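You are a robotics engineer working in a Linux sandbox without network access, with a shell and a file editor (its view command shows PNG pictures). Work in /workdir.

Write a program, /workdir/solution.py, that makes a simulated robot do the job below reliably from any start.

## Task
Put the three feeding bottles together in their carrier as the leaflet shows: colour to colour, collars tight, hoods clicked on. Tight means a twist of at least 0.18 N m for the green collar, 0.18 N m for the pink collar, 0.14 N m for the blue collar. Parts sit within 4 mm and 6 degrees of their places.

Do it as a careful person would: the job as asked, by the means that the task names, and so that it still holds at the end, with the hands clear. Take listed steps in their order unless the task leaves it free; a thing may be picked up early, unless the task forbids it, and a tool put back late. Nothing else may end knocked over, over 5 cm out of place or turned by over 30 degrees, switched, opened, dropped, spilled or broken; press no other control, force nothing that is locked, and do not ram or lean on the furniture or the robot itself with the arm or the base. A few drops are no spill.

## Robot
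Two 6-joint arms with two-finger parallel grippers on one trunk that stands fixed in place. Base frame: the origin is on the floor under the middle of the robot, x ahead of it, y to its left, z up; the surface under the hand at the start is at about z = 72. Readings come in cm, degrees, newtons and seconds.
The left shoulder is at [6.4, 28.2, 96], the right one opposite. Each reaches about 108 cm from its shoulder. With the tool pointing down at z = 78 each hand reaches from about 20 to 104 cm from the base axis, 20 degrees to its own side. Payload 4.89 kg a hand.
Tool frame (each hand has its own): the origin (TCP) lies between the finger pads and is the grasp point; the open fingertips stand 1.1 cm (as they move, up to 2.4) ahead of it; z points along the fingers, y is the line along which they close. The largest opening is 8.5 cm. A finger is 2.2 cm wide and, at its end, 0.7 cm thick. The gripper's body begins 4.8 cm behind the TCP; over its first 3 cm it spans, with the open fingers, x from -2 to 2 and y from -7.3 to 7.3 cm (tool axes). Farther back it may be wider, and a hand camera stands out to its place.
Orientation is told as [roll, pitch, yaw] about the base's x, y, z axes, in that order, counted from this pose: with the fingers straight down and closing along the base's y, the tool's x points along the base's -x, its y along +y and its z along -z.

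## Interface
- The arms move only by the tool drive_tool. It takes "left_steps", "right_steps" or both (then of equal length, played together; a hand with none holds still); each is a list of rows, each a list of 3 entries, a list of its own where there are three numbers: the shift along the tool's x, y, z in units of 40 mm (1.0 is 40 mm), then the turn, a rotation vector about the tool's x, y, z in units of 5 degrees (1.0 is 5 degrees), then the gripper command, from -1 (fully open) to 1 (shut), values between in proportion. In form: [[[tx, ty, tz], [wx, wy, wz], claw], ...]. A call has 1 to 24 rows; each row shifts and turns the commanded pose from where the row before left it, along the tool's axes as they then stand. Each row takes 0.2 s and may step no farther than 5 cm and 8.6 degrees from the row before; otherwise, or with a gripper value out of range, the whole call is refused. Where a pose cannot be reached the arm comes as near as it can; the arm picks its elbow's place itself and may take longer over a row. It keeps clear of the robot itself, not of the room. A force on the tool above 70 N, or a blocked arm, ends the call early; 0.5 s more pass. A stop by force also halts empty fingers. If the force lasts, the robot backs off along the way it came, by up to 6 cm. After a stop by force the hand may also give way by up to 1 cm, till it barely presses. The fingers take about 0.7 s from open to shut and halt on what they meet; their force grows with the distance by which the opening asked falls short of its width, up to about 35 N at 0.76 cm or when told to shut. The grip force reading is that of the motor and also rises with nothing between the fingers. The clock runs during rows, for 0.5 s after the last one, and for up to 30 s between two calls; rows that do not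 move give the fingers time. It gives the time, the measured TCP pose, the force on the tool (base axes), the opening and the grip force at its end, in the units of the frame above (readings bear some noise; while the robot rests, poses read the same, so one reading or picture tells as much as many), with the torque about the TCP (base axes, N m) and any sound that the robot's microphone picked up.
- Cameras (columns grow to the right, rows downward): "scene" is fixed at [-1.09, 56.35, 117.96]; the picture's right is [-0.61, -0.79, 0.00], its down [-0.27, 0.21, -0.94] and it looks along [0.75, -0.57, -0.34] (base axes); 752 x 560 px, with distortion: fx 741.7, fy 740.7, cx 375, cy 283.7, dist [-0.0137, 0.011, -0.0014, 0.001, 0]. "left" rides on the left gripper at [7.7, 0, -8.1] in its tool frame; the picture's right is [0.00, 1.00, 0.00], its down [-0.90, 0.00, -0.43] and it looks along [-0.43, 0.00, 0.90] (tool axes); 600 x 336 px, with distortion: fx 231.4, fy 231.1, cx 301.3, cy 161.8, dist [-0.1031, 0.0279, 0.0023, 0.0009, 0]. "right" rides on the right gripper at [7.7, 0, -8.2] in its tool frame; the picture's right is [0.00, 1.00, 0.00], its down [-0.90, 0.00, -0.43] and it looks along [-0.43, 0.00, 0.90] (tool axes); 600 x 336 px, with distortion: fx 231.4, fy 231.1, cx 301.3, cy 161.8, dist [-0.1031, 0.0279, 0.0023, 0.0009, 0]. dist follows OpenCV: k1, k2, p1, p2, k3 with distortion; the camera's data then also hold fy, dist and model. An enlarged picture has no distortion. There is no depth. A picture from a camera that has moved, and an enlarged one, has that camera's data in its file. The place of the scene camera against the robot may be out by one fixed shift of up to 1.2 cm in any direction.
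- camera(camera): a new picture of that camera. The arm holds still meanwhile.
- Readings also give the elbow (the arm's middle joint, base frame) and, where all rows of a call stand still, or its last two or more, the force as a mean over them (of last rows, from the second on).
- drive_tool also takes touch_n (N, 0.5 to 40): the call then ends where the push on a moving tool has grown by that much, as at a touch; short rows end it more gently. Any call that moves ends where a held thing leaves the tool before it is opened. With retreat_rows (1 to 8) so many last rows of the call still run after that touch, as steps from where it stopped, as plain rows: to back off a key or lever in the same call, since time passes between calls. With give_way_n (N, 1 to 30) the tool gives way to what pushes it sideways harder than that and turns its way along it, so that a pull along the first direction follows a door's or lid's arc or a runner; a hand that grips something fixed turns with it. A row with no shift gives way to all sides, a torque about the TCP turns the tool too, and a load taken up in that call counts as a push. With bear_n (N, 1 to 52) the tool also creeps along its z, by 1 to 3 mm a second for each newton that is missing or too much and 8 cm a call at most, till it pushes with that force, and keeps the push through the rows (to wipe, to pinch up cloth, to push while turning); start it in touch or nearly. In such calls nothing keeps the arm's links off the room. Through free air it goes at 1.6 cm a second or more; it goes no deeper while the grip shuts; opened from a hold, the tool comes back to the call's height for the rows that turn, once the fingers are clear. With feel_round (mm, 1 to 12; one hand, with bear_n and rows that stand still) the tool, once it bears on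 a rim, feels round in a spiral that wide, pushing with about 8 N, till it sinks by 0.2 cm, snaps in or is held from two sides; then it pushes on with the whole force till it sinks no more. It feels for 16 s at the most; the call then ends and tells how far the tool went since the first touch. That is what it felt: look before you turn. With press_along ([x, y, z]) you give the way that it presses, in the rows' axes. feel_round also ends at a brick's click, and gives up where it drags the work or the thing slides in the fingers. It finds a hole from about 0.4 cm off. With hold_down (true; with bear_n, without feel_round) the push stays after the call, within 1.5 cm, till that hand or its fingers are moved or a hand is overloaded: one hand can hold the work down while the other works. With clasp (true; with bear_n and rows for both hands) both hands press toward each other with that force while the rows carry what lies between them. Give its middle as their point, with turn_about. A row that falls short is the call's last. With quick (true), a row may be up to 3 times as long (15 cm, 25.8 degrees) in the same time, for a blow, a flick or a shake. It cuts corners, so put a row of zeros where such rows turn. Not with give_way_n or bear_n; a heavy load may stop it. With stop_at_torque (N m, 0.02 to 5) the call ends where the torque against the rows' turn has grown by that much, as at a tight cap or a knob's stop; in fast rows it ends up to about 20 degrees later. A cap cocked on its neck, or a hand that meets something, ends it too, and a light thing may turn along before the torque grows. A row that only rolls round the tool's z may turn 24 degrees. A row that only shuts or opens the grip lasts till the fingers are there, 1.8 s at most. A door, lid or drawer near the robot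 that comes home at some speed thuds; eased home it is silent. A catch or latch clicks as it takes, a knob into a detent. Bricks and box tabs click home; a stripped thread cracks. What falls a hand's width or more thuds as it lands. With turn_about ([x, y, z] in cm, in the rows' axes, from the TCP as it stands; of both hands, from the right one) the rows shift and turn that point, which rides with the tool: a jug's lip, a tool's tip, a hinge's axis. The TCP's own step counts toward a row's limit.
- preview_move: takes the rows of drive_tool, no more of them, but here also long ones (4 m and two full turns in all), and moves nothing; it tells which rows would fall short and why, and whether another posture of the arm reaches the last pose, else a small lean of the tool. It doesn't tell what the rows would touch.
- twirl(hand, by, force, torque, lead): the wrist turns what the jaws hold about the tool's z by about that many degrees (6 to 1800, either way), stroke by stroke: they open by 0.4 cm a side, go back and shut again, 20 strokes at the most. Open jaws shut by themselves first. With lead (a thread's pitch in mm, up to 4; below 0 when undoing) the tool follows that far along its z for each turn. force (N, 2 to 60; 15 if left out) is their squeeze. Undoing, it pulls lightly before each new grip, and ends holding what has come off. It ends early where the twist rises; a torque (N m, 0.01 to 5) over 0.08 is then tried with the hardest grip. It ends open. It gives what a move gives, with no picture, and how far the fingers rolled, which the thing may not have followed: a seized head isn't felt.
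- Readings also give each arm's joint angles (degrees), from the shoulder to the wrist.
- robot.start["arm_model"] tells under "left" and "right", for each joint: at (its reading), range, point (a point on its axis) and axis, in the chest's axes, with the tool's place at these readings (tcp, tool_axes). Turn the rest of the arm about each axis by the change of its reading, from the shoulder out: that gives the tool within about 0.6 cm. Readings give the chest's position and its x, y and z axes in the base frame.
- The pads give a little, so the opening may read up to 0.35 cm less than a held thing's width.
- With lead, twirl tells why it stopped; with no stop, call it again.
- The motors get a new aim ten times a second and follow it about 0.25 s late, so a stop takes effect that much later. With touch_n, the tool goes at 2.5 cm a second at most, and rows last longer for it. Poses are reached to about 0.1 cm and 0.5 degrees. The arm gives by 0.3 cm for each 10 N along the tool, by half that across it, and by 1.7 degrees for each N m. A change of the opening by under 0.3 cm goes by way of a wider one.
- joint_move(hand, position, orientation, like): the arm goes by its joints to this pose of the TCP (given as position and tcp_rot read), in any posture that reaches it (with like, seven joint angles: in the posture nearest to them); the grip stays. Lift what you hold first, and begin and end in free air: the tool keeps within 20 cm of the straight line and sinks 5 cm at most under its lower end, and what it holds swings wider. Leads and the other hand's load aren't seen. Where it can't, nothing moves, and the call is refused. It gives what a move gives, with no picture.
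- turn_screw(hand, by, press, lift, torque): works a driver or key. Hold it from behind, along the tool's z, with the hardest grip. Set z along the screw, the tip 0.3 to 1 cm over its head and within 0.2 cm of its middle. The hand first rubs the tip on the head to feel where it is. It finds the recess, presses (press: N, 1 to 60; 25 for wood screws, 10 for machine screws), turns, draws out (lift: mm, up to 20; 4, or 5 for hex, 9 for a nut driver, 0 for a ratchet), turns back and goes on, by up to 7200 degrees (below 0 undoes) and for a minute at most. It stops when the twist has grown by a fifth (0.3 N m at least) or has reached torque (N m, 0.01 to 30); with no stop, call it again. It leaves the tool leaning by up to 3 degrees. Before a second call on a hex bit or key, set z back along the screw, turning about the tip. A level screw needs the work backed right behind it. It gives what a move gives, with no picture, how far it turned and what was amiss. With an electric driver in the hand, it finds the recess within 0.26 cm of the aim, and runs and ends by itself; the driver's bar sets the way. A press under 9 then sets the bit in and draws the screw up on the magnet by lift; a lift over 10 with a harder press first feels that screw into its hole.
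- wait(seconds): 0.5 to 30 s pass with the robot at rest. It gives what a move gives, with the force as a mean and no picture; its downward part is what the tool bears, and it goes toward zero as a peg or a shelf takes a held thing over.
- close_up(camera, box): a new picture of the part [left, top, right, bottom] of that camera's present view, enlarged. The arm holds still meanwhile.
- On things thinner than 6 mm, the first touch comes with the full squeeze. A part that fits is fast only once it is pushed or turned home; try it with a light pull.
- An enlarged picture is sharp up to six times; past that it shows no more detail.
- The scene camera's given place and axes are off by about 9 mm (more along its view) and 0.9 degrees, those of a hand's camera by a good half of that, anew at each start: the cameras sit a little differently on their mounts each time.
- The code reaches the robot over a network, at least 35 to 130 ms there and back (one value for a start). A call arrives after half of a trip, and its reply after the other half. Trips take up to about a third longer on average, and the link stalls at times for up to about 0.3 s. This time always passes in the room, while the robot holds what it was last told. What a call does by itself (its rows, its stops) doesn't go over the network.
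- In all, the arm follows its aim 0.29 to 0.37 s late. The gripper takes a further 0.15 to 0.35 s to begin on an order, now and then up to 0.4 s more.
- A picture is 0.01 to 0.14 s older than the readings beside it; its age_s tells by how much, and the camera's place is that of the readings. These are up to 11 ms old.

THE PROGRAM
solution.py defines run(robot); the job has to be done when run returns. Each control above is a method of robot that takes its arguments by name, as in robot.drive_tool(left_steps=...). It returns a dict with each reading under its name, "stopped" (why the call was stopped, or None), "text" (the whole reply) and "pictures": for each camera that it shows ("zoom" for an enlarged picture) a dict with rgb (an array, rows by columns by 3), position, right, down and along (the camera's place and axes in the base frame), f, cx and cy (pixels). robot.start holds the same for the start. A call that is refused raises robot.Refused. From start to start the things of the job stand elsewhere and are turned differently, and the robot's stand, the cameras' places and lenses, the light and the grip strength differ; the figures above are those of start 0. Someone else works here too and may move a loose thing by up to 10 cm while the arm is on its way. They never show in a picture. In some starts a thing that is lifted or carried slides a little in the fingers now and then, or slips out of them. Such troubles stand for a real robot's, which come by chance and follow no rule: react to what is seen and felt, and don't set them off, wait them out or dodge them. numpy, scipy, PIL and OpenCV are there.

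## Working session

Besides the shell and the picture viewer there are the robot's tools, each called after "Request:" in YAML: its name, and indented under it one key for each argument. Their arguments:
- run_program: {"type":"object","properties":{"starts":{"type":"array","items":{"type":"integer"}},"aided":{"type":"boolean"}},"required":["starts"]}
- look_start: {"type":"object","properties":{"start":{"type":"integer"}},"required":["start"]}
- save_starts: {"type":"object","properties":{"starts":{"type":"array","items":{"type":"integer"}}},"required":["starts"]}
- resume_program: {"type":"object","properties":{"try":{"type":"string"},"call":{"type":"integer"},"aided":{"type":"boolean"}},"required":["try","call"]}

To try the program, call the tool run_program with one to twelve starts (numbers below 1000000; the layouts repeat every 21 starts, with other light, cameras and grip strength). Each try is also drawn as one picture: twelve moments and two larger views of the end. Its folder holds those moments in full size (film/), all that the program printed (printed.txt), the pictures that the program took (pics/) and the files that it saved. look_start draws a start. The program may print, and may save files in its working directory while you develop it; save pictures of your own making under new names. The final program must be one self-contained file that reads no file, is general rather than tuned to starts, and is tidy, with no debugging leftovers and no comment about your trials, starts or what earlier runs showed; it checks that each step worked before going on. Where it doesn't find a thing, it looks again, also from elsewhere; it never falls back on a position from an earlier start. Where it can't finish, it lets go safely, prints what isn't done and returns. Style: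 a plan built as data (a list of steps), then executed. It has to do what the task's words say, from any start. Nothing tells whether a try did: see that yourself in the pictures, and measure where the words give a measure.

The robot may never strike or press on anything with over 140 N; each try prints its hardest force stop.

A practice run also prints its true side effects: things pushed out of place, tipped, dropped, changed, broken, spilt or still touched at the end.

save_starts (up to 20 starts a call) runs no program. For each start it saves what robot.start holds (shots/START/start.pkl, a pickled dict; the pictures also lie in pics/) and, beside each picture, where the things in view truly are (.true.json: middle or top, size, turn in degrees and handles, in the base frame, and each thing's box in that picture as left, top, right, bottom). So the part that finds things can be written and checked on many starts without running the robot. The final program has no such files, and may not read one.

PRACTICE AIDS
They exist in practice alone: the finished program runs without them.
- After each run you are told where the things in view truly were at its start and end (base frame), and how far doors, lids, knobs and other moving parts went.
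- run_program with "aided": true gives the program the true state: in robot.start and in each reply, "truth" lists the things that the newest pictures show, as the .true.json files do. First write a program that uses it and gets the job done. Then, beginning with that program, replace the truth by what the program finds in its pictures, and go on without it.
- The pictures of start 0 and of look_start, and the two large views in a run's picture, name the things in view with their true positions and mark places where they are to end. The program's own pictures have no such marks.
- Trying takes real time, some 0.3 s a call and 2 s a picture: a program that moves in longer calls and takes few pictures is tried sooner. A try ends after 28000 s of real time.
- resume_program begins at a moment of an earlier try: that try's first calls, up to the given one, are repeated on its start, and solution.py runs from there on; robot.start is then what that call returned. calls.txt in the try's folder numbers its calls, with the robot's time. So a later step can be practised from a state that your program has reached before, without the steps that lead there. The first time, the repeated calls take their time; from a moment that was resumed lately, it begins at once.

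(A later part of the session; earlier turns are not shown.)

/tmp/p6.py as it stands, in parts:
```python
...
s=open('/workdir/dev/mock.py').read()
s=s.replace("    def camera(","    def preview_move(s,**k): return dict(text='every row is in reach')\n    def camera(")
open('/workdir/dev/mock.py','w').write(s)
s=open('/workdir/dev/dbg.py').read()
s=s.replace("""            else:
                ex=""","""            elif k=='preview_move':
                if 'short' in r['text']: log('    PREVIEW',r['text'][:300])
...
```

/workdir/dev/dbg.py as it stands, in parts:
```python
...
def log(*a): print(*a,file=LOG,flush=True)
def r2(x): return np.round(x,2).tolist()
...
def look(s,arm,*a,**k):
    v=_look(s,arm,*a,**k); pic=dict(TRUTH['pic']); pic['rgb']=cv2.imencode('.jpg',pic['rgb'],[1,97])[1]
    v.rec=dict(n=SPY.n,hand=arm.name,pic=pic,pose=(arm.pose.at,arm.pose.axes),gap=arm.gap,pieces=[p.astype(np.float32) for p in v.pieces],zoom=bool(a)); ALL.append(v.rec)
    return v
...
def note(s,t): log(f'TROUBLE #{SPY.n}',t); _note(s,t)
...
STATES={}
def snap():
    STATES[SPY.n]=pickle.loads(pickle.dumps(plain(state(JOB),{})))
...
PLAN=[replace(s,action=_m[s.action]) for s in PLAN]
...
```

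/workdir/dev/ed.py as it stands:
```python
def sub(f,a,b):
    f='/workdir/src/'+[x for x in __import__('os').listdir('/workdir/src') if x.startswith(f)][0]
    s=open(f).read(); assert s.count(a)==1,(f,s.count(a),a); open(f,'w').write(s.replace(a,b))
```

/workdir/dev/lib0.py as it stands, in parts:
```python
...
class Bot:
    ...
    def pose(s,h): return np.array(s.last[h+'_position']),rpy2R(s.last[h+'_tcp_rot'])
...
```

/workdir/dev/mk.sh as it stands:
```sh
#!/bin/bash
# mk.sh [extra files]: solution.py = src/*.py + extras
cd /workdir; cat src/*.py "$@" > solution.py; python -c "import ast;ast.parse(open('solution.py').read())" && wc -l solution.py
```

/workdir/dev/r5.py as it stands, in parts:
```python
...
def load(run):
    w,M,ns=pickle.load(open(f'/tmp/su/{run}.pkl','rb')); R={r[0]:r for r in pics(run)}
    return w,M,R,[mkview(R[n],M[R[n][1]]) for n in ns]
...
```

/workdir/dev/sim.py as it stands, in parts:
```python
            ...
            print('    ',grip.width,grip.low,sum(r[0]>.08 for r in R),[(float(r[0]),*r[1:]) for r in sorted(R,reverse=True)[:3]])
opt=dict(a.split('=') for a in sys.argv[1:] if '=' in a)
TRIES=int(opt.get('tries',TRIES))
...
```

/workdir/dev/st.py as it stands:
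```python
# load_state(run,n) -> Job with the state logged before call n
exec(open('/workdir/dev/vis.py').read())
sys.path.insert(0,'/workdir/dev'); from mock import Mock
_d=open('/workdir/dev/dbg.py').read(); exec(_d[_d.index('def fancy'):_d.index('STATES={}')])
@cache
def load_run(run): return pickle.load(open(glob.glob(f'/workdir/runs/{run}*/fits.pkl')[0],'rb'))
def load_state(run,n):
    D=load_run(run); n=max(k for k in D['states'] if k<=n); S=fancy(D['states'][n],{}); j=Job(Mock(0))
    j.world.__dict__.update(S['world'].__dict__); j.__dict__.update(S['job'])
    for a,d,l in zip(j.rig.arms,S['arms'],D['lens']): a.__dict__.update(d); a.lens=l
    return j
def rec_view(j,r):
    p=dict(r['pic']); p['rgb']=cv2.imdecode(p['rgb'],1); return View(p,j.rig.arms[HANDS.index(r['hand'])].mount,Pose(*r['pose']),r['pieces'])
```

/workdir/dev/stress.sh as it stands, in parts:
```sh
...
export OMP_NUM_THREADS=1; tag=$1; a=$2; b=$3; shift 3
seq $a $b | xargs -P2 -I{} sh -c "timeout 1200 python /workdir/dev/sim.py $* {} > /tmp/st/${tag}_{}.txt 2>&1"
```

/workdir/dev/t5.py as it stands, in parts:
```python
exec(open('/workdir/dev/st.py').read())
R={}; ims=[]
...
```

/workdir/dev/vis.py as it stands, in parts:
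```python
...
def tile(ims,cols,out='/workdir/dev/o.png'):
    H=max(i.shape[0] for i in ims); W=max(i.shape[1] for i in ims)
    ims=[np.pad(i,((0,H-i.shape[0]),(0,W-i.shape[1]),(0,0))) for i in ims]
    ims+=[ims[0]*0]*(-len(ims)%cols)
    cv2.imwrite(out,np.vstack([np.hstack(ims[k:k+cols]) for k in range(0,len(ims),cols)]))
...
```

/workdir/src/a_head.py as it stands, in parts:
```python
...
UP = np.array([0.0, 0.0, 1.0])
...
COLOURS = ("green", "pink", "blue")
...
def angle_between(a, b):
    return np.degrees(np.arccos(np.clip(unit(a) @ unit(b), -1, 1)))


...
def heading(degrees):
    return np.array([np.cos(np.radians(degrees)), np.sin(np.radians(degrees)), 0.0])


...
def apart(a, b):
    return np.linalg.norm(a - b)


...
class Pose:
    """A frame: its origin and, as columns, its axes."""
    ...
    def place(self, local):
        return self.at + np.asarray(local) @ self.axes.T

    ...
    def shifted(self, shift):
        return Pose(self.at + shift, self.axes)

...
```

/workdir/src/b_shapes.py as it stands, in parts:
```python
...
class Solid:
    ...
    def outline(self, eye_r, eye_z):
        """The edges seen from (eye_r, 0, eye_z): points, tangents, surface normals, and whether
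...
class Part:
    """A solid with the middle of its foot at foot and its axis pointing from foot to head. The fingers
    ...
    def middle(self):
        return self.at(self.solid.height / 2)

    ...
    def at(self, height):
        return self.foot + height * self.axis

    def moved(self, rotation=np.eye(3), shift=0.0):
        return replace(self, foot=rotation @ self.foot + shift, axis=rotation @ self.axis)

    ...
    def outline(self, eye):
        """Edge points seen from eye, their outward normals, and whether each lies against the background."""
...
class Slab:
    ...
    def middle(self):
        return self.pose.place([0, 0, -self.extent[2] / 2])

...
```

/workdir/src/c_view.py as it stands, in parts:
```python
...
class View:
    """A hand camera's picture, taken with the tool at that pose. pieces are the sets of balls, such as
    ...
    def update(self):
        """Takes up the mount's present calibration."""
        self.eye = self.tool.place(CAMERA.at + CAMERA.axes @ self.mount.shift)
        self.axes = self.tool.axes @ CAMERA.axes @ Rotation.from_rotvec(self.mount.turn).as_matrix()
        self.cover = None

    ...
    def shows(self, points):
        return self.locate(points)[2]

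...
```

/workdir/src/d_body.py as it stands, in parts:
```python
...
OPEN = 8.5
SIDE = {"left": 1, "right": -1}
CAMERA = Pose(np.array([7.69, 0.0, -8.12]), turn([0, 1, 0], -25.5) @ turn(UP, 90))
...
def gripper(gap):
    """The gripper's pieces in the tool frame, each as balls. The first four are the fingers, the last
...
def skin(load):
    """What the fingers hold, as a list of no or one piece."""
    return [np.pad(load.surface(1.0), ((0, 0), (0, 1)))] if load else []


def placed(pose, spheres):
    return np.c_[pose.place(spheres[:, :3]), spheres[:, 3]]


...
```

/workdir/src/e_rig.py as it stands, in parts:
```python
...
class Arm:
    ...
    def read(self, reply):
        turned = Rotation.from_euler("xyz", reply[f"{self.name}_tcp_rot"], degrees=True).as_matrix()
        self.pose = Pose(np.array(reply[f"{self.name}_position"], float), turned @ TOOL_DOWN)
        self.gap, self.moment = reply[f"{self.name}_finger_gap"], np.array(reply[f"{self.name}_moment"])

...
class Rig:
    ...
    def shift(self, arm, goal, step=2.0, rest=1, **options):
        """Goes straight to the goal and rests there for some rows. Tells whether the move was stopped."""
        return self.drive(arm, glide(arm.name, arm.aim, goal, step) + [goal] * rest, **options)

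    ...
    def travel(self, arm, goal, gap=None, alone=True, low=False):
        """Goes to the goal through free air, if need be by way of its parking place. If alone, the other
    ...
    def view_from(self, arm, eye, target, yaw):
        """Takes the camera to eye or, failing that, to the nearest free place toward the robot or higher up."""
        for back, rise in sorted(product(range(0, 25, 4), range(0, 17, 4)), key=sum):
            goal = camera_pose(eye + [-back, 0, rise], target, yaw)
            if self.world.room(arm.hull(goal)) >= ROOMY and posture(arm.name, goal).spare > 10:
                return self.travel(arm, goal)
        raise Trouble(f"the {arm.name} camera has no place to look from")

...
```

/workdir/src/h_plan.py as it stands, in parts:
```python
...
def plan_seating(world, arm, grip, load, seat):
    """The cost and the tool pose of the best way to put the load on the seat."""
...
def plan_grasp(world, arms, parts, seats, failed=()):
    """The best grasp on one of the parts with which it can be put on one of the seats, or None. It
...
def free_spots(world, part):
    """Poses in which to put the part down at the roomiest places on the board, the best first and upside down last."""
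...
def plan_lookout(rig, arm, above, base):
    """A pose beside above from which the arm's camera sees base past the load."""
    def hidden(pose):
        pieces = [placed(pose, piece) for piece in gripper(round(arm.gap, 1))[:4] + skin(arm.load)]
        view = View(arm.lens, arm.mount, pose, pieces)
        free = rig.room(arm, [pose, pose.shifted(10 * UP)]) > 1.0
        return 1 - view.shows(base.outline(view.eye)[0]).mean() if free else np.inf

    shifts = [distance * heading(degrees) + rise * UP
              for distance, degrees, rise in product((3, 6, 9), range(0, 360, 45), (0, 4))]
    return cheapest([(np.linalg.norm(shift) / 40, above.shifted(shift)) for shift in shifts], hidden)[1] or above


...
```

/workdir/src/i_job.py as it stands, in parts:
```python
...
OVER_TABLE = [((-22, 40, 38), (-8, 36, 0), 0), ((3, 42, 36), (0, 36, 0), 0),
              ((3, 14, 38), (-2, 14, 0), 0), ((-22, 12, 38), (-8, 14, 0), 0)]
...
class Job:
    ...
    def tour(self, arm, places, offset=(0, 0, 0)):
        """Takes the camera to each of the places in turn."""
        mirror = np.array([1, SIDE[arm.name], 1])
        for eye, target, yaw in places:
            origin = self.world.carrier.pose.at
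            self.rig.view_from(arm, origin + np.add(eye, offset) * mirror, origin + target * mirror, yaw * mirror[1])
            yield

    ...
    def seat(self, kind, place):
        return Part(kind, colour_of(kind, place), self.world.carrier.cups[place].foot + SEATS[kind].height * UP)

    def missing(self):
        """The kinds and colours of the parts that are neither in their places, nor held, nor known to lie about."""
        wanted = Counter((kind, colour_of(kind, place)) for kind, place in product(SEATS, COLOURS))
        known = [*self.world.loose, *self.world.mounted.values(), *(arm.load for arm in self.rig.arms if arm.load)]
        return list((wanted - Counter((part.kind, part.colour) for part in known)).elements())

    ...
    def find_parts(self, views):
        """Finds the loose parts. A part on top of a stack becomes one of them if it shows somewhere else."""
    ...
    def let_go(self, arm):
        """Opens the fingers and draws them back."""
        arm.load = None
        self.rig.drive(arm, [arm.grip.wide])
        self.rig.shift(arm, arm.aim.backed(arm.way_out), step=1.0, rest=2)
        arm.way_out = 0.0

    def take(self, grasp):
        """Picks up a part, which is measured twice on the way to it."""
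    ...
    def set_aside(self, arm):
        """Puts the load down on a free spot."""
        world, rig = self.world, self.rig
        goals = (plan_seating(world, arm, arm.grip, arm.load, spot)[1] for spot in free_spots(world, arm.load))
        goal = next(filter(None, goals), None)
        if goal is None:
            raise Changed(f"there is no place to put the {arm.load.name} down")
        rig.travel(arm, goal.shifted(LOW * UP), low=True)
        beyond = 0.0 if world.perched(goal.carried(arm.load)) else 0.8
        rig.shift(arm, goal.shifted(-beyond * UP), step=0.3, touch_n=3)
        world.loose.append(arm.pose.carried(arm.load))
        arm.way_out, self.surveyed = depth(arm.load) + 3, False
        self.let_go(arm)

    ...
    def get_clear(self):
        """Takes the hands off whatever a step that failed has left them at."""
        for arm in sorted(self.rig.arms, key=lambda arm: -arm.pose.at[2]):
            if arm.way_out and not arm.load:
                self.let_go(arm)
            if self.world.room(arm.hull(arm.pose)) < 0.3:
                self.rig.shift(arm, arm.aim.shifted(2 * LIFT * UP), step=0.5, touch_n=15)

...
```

```bash
cd /workdir; cat > /tmp/c.py <<'EOF'
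exec(open('/workdir/dev/st.py').read())
for run,n in [('020_start3',642),('020_start9',270),('023_start15',856),('023_start17',174),('023_start17',244),('023_start19',783),('024_start23',325),('030_start1995',286),('030_start1995',387),('031_start3008',1025),('034_start3013',194),('036_start1014',819),('036_start4015',495)]:
    load_run.cache_clear()
    try: D=pickle.load(open(f'/workdir/runs/{run}/fits.pkl','rb'))
    except Exception as e: print(run,e); continue
    F=max([f for f in D['fits'] if f['n']==n],key=lambda f:f['got'][2]); G=[f for f in D['fits'] if f['n']==n][0]
    g=Part(*G['guess']); s=replace(g,foot=F['got'][0],axis=F['got'][1])
    v=min(F['views'],key=lambda v:apart(v['pose'][0],g.middle)); P=Pose(*v['pose']); h=(P.at+1.8*P.axes[:,2]-g.foot)@g.axis
    print(run,g.name,'shift at grip (base)',(s.at(h)-g.at(h)).round(2),'tool',((s.at(h)-g.at(h))@P.axes).round(2),'turn',round(angle_between(s.axis,g.axis),1))
EOF
python /tmp/c.py
```

```text
020_start3 green hood shift at grip (base) [-0.15 -0.08 -0.46] tool [0.17 0.   0.46] turn 9.6
020_start9 white tube shift at grip (base) [-0.01  0.01  0.02] tool [-0.01  0.   -0.02] turn 5.0
023_start15 pink hood shift at grip (base) [0.   0.   0.62] tool [-0.    0.   -0.62] turn 2.2
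023_start17 blue bottle shift at grip (base) [-0.04  0.06 -0.36] tool [0.07 0.01 0.36] turn 0.4
023_start17 white tube shift at grip (base) [-0.03 -0.07 -0.05] tool [-0.02 -0.01  0.09] turn 4.2
023_start19 blue hood shift at grip (base) [ 0.19 -0.19  0.29] tool [-0.26 -0.   -0.29] turn 11.8
024_start23 white tube shift at grip (base) [-0.05  0.09 -0.42] tool [-0.42 -0.    0.1 ] turn 0.6
030_start1995 pink bottle shift at grip (base) [-0.06  0.06 -0.49] tool [0.09 0.   0.49] turn 0.8
030_start1995 white tube shift at grip (base) [-0.05  0.02 -0.03] tool [ 0.05 -0.   -0.03] turn 3.2
031_start3008 green hood shift at grip (base) [ 0.01  0.01 -0.07] tool [0.   0.   0.07] turn 17.1
034_start3013 pink bottle shift at grip (base) [-0.08  0.14  0.01] tool [0.06 0.   0.15] turn 3.4
036_start1014 green hood shift at grip (base) [-0.   -0.    0.76] tool [ 0.   -0.   -0.76] turn 0.4
036_start4015 pink collar shift at grip (base) [ 0.   -0.    0.73] tool [ 0.   -0.   -0.73] turn 1.1
```

```bash
cd /workdir; cat dev/vis.py; cat > /tmp/c.py <<'EOF'
exec(open('/workdir/dev/st.py').read())
run='036_start4016'; D=load_run(run)
for n in sorted(D['states']):
    if n>300:
        j=load_state(run,n); print(n,[(p.middle.round(1).tolist(),round(p.tilt),round(float(p.score),2)) for p in j.world.loose if p.kind=='tube' and p.score<.5])
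j=load_state(run,540); R=[r for r in D['all'] if 386<r['n']<=416]
tile([rec_view(j,r).rgb for r in R],2,'/workdir/dev/o.png')
EOF
python /tmp/c.py
```

```text
import glob,pickle,json,sys,time
for f in sorted(glob.glob('/workdir/src/*.py')): exec(compile(open(f).read(),f,'exec'))
def draw(view,parts,scale=1,others=False,gain=0.8):
    im=(255*(view.rgb[...,::-1]/255.)**gain).astype(np.uint8)
    im=cv2.resize(im,None,fx=scale,fy=scale,interpolation=cv2.INTER_CUBIC)
    for p in parts:
        X,n,free=p.outline(view.eye); ok=view.shows(X)
        for (u,v),f,o in zip(view.project(X),free,ok):
            if o: cv2.circle(im,(int(((u+.5)*scale-.5)*16),int(((v+.5)*scale-.5)*16)),16,(0,0,255) if f else (0,255,255),-1,cv2.LINE_AA,4)
    return im
def tile(ims,cols,out='/workdir/dev/o.png'):
    H=max(i.shape[0] for i in ims); W=max(i.shape[1] for i in ims)
    ims=[np.pad(i,((0,H-i.shape[0]),(0,W-i.shape[1]),(0,0))) for i in ims]
    ims+=[ims[0]*0]*(-len(ims)%cols)
    cv2.imwrite(out,np.vstack([np.hstack(ims[k:k+cols]) for k in range(0,len(ims),cols)]))
np.set_printoptions(precision=3,suppress=True,linewidth=170)
def truth_parts(T):
    out=[]
    for t in T:
        n=t['name']; k={'bottle':'bottle','tube':'tube','teat':'teat','collar':'collar','hood':'hood'}.get(n.split()[-1])
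        if not k: continue
        c={'tube':'white','teat':'amber'}.get(k,n.split()[0])
        p=Part(k,c,np.array(t['centre'])-[0,0,SOLIDS[k].height/2]); p.t=t
        if t['tilt']==0: p.foot[2]=t['foot_top_z'][0]
        out.append(p)
    return out
def load_survey(s):
    f=sorted(glob.glob(f'/workdir/runs/01[1-3]_start{s}/survey.pkl'))[-1]; D=pickle.load(open(f,'rb')); M={h:Mount() for h in HANDS}; V=[]
    st=pickle.load(open(f'/workdir/shots/{s}/start.pkl','rb')); off={h:st['pictures'][h]['position']-Arm(h,st).pose.place(CAMERA.at) for h in HANDS}
    for d in D['data']:
        p=dict(d['pic']); p['rgb']=cv2.imdecode(p['rgb'],1); P=Pose(*d['pose']).shifted(-off[d['hand']]); v=View(p,M[d['hand']],P,[placed(P,q) for q in gripper(8.5)[:-4]]); v.tag=d['tag']; v.hand=d['hand']; V.append(v)
    T={(t['name'],tuple(np.round(t['centre']))):t for t in D['truth']}
    for f in glob.glob(f'/workdir/shots/{s}/pics/*.true.json'):
        for t in json.load(open(f))['things']: T[(t['name'],tuple(np.round(t['centre'])))]=t
    return V,M,list(T.values())
SV=(0,1,2,3,5,6,7,9,13,16)
def load_cal(s):
    V,M,T=load_survey(s); m,at,ax=pickle.load(open('/workdir/dev/mounts.pkl','rb'))[s]
    for h in HANDS: M[h].shift,M[h].turn=m[h]
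    for v in V: v.update()
    return V,Carrier(Pose(at,ax),COLOURS),T
def load_world(s):
    V,c,T=load_cal(s); W=[v for v in V if v.tag[-1]!='z']; w=World(); w.carrier=c; w.table=c.pose.at[2]-1.6
    w.board=find_board(W,c); w.fixed+=[w.board]+find_pegs(W,w.board)
    f=f'/tmp/leaf{s}.pkl'
    try: at,ax=pickle.load(open(f,'rb'))
    except: l=find_leaflet(W,c); at,ax=l.pose.at,l.pose.axes; pickle.dump((at,ax),open(f,'wb'))
    w.fixed.append(Slab('leaflet','paper',Pose(at,ax),np.array([29.7,42,17.])))
    return V,W,w,T
WANT=[(k,c) for k in('bottle','collar','hood') for c in COLOURS]+[('teat','amber'),('tube','white')]*3
def match(p,T):
    n=p.kind if p.kind in('teat','tube') else p.colour
    C=[t for t in T if n in t['name'] and t['name'].split()[-1]==p.kind]
    return min(C,key=lambda t:apart(np.array(t['centre']),p.middle))
311 [([36.0, -18.9, 74.8], 109, 0.31)]
341 [([36.0, -18.9, 74.8], 109, 0.31)]
379 [([36.0, -18.9, 74.8], 109, 0.31)]
386 [([36.0, -18.9, 74.8], 109, 0.31)]
540 [([91.8, -67.0, 73.5], 86, 0.19)]
543 [([91.9, -67.5, 73.6], 87, 0.01)]
695 [([49.0, -35.0, 73.8], 83, 0.2)]
707 [([49.0, -35.0, 73.8], 83, 0.2)]
714 [([49.0, -35.0, 73.8], 83, 0.2)]
816 [([39.1, -16.2, 73.0], 76, 0.24)]
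827 [([39.1, -16.2, 73.0], 76, 0.24)]
832 [([39.1, -16.2, 73.0], 76, 0.24)]
931 [([39.1, 6.0, 76.0], 147, 0.26)]
936 [([39.4, 6.5, 75.7], 137, 0.06)]
1142 []
1192 [([57.2, -72.6, 75.3], 120, 0.23)]
1195 [([56.8, -72.9, 75.3], 121, 0.0)]
1298 [([108.8, -60.9, 75.8], 33, 0.3)]
1301 [([108.5, -60.8, 75.8], 34, 0.01)]
1351 [([55.2, -72.1, 74.8], 114, 0.23)]
```

View /workdir/dev/o.png

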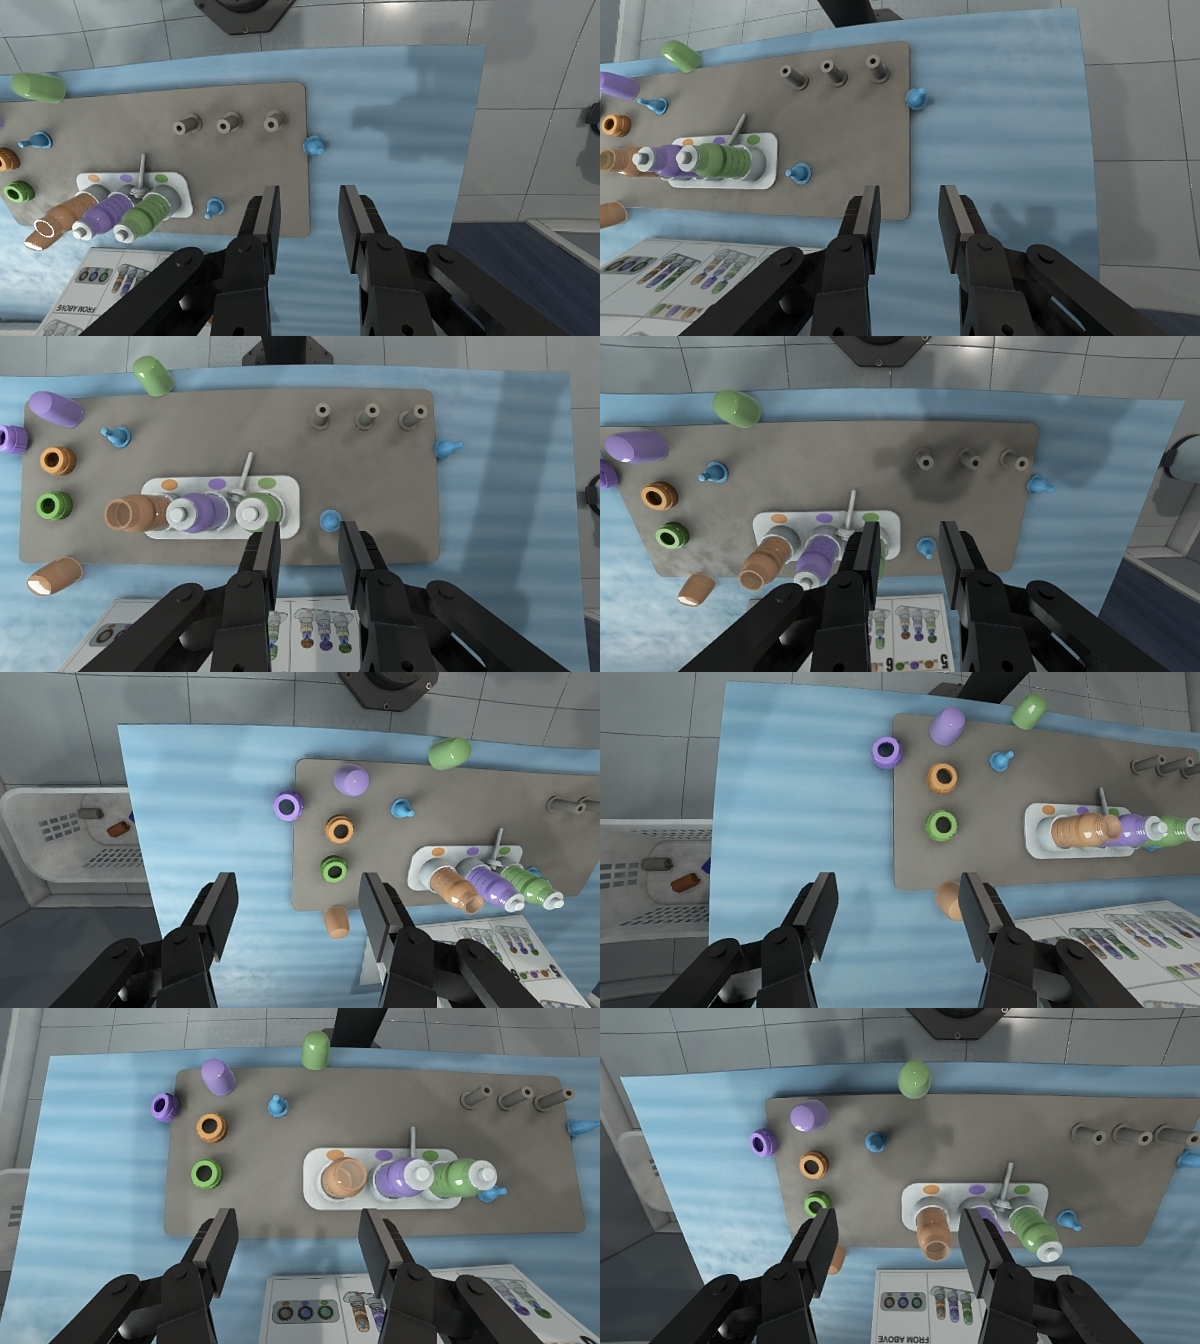

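```bash
cd /workdir; cat > /tmp/e.py <<'EOF'
exec(open('/workdir/dev/ed.py').read())
sub('i','''        """Puts the load down on a free spot."""
        world, rig = self.world, self.rig
        goals = (plan_seating(world, arm, arm.grip, arm.load, spot)[1] for spot in free_spots(world, arm.load))
''','''        """Puts the load down on a free spot or, if the fingers would meet the board first, lets it go just over one."""
        world, rig = self.world, self.rig
        goals = (plan_seating(world, arm, arm.grip, arm.load, spot.moved(shift=rise * UP))[1]
                 for rise, spot in product((0, 0.5, 1.2, 3), free_spots(world, arm.load)))
''')
sub('h','''    """A pose beside above from which the arm's camera sees base past the load."""''','''    """A pose on the way to above, which is from the front, from which the arm's camera sees base past the load."""''')
sub('h','''    shifts = [distance * heading(degrees) + rise * UP
              for distance, degrees, rise in product((3, 6, 9), range(0, 360, 45), (0, 4))]
''','''    shifts = [distance * heading(degrees) for distance, degrees in product((0, 4, 8), (135, 180, 225))]
''')
sub('e','''                return self.travel(arm, goal)''','''                return self.travel(arm, goal, None if arm.load else OPEN)''')
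EOF
python /tmp/e.py
cat > /tmp/lk.py <<'EOF'
src=open('/workdir/dev/sim.py').read(); i=src.index("opt=dict(")
exec(src[:i])
_p=plan_lookout
def plan_lookout(rig,arm,above,base):
    P=_p(rig,arm,above,base)
    def vis(pose):
        pieces = [placed(pose, piece) for piece in gripper(round(arm.gap, 1))[:-4] + skin(arm.load)]
        view = View(arm.lens, arm.mount, pose, pieces); return round(view.shows(base.outline(view.eye)[0]).mean(),2)
    print(arm.load.kind,'lean',round(angle_between(above.axes[:,2],-UP)),'cam',(above.place(CAMERA.at)-above.at).round(),'shift',(P.at-above.at).round(1)[:2],'vis0',vis(above),'vis',vis(P)); return P
exec(src[i:])
EOF
OMP_NUM_THREADS=1 python /tmp/lk.py 5 > /tmp/a.txt & OMP_NUM_THREADS=1 python /tmp/lk.py 2; wait; cat /tmp/a.txt
```

```text
bottle lean 0 cam [-7.  2.  8.] shift [0. 0.] vis0 0.64 vis 0.64
bottle lean 0 cam [-5.  5.  8.] shift [-5.7 -5.7] vis0 0.64 vis 1.0
bottle lean 50 cam [-11.   0.  -1.] shift [0. 0.] vis0 0.64 vis 0.64
tube lean 0 cam [-7.  2.  8.] shift [0. 0.] vis0 0.93 vis 0.93
tube lean 50 cam [-10.   6.  -1.] shift [-8.  0.] vis0 0.56 vis 0.86
tube lean 90 cam [ 4. -7.  8.] shift [-5.7 -5.7] vis0 0.17 vis 0.01
teat lean 0 cam [-7. -4.  8.] shift [-5.7  5.7] vis0 0.6 vis 1.0
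teat lean 0 cam [-7. -4.  8.] shift [-5.7  5.7] vis0 0.6 vis 1.0
teat lean 0 cam [-7.  4.  8.] shift [-5.7 -5.7] vis0 0.6 vis 1.0
collar lean 0 cam [-7. -4.  8.] shift [0. 0.] vis0 0.85 vis 0.85
collar lean 0 cam [-7. -4.  8.] shift [0. 0.] vis0 0.85 vis 0.85
collar lean 10 cam [-5.  3.  9.] shift [0. 0.] vis0 0.69 vis 0.69
The green collar is tight at 0.43 N m.
The pink collar is tight at 0.43 N m.
The blue collar is tight at 0.37 N m.
hood lean 0 cam [-7. -4.  8.] shift [-5.7  5.7] vis0 0.49 vis 0.94
hood lean 10 cam [-8. -4.  7.] shift [0. 0.] vis0 0.88 vis 0.88
hood lean 0 cam [-7. -4.  8.] shift [-5.7  5.7] vis0 0.49 vis 0.94
All three bottles are put together.
== 2 seated 15 calls 409 t 939 hits {} cpu 37
bottle lean 0 cam [-7.  4.  8.] shift [-5.7 -5.7] vis0 0.64 vis 0.94
bottle lean 40 cam [-11.  -3.   1.] shift [0. 0.] vis0 0.73 vis 0.73
bottle lean 0 cam [-5.  5.  8.] shift [-5.7 -5.7] vis0 0.64 vis 1.0
tube lean 0 cam [-7.  4.  8.] shift [0. 0.] vis0 0.93 vis 0.93
tube lean 60 cam [-11.   0.  -3.] shift [-2.8  2.8] vis0 0.32 vis 0.58
tube lean 70 cam [-1.  5. 10.] shift [0. 0.] vis0 0.66 vis 0.66
teat lean 0 cam [-7. -4.  8.] shift [-5.7  5.7] vis0 0.6 vis 1.0
teat lean 0 cam [-7.  4.  8.] shift [-5.7 -5.7] vis0 0.6 vis 1.0
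teat lean 0 cam [-7.  4.  8.] shift [-5.7 -5.7] vis0 0.6 vis 1.0
collar lean 0 cam [-7. -4.  8.] shift [0. 0.] vis0 0.85 vis 0.85
collar lean 0 cam [-7. -4.  8.] shift [0. 0.] vis0 0.85 vis 0.85
collar lean 0 cam [-7. -4.  8.] shift [0. 0.] vis0 0.85 vis 0.85
The green collar is tight at 0.43 N m.
The pink collar is tight at 0.43 N m.
The blue collar is tight at 0.37 N m.
hood lean 10 cam [-5. -3.  9.] shift [-5.7  5.7] vis0 0.31 vis 0.76
hood lean 0 cam [-7. -4.  8.] shift [-5.7  5.7] vis0 0.49 vis 0.94
hood lean 0 cam [-7. -4.  8.] shift [-5.7  5.7] vis0 0.49 vis 0.94
All three bottles are put together.
== 5 seated 15 calls 414 t 945 hits {} cpu 33/workdir/src/e_rig.py:129: UserWarning: Gimbal lock detected. Setting third angle to zero since it is not possible to uniquely determine all angles.
  reply = self.robot.drive_tool(**steps, **options)
```

```bash
cd /workdir; cat > dev/rain.py <<'EOF'


# ---- practice only: lets every small part fall near the carrier and photographs the result
AT_CARRIER=[((-22,4,22),(2,0,0),0),((-7,4,30),(3,0,0),0),((8,4,32),(6,0,0),0),((8,22,27),(2,-2,0),-90),((-12,20,24),(0,-2,0),-55)]
def rain(job):
    w,rig=job.world,job.rig; rng=np.random.default_rng(int(w.board.pose.at[0]*1e5))
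    for kinds in (('tube',),('teat',),('collar','hood')):
        for kind,place in product(kinds,COLOURS):
            try:
                job.get_clear(); seat=job.seat(kind,place)
                parts=[p for p in w.loose if p.name==seat.name and apart(p.middle,w.carrier.pose.at)<60]
                grasp=parts and plan_grasp(w,rig.arms,parts,[seat])
                if not grasp: continue
                job.take(grasp); arm=grasp.arm; goal=plan_seating(w,arm,arm.grip,arm.load,seat)[1]
                top=w.carrier.pose.at[2]+{'tube':11.2,'teat':12.4}.get(kind,15.5); above=goal.shifted((top+2-seat.foot[2])*UP)
                spot=above.shifted(rng.uniform(1.5,6)*heading(rng.uniform(100,260)))
                rig.travel(arm,spot.shifted(2*(spot.at-above.at)/apart(spot.at,above.at)+[0,0,0]))
                log('DROP',kind,r2(spot.at-above.at)); arm.load=None; arm.asked=arm.gap+.9
                rig.shift(arm,above,step=1.0,rest=4)
            except Trouble as t:
                job.note(t)
                for a in rig.arms:
                    if a.load: job.let_go(a)
        snap(); log(f'>rain #{SPY.n}',kinds)
        views=[rig.look(arm) for arm in rig.arms for _ in job.tour(arm,OVER_TABLE)]; T={}
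        for arm in rig.arms[::-1]:
            for _ in job.tour(arm,AT_CARRIER):
                rig.look(arm); T.update({(t['name'],tuple(np.round(t['centre']))):t for t in TRUTH['last']})
                rig.look(arm,w.carrier.pose.place([0,3*SIDE[arm.name],1]),9.5)
        job.find_parts(views); snap(); STATES[SPY.n]['truth']=list(T.values()); log(f'>rained #{SPY.n}',job.missing())
        for t in T.values():
            if t['name'].split()[-1] in kinds: log('   ',t['name'],r2(t['centre']-w.carrier.pose.at),t['tilt'])
_execute=execute
def execute(job,plan,troubles):
    _execute(job,plan[:4],troubles); rain(job); del PLAN[4:]
EOF
dev/mk.sh dev/dbg.py dev/rain.py; python - <<'EOF'
src=open('/workdir/dev/sim.py').read(); i=src.index("opt=dict(")
import sys; sys.argv=['x','5']
exec(src[:i]); TRUTH={'last':[]}; log=print; snap=lambda:None; r2=lambda x:np.round(x,1); SPY=type('S',(),{'n':0}); STATES={0:{}}
exec(open('/workdir/dev/rain.py').read()); exec(src[i:])
EOF
```

```text
2200 solution.py
DROP tube [-1.5  0.9  0. ]
   sim: set down white tube [61.3  2.2 91.1] 0
DROP tube [-1.5 -0.7  0. ]
   sim: set down white tube [61.2 -9.5 91.1] 0
DROP tube [-5.3 -1.6  0. ]
   sim: set down white tube [ 57.3 -18.3  91.1] 0
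>rain #0 ('tube',)
>rained #0 []
DROP teat [-0.6  1.6  0. ]
   sim: set down amber teat [63.1  3.7 90. ] 0
DROP teat [-3.8 -0.4  0. ]
   sim: set down amber teat [58.7 -8.6 90. ] 0
DROP teat [-1.9  0.7  0. ]
   sim: set down amber teat [ 60.8 -14.7  90. ] 0
>rain #0 ('teat',)
>rained #0 []
DROP collar [-0.5 -1.7  0. ]
   sim: set down green collar [63.4 -3.3 92.1] 0
DROP collar [-1.7 -3.4  0. ]
   sim: set down pink collar [ 62.  -13.2  92.1] 0
DROP collar [-4.2 -3.7  0. ]
   sim: set down blue collar [ 58.8 -21.1  92.1] 0
DROP hood [-5.9  0.8  0. ]
   sim: set down green hood [56.6  1.2 93.6] 0
DROP hood [-5.8 -0.7  0. ]
   sim: set down pink hood [56.7 -8.9 93.6] 0
DROP hood [-0.6  2.9  0. ]
   sim: set down blue hood [ 63.6 -11.3  93.6] 0
>rain #0 ('collar', 'hood')
>rained #0 []
All three bottles are put together.
== 5 seated 3 calls 241 t 624 hits {'tube': 51, 'teat': 4, 'collar': 58, 'hood': 14} cpu 34
```

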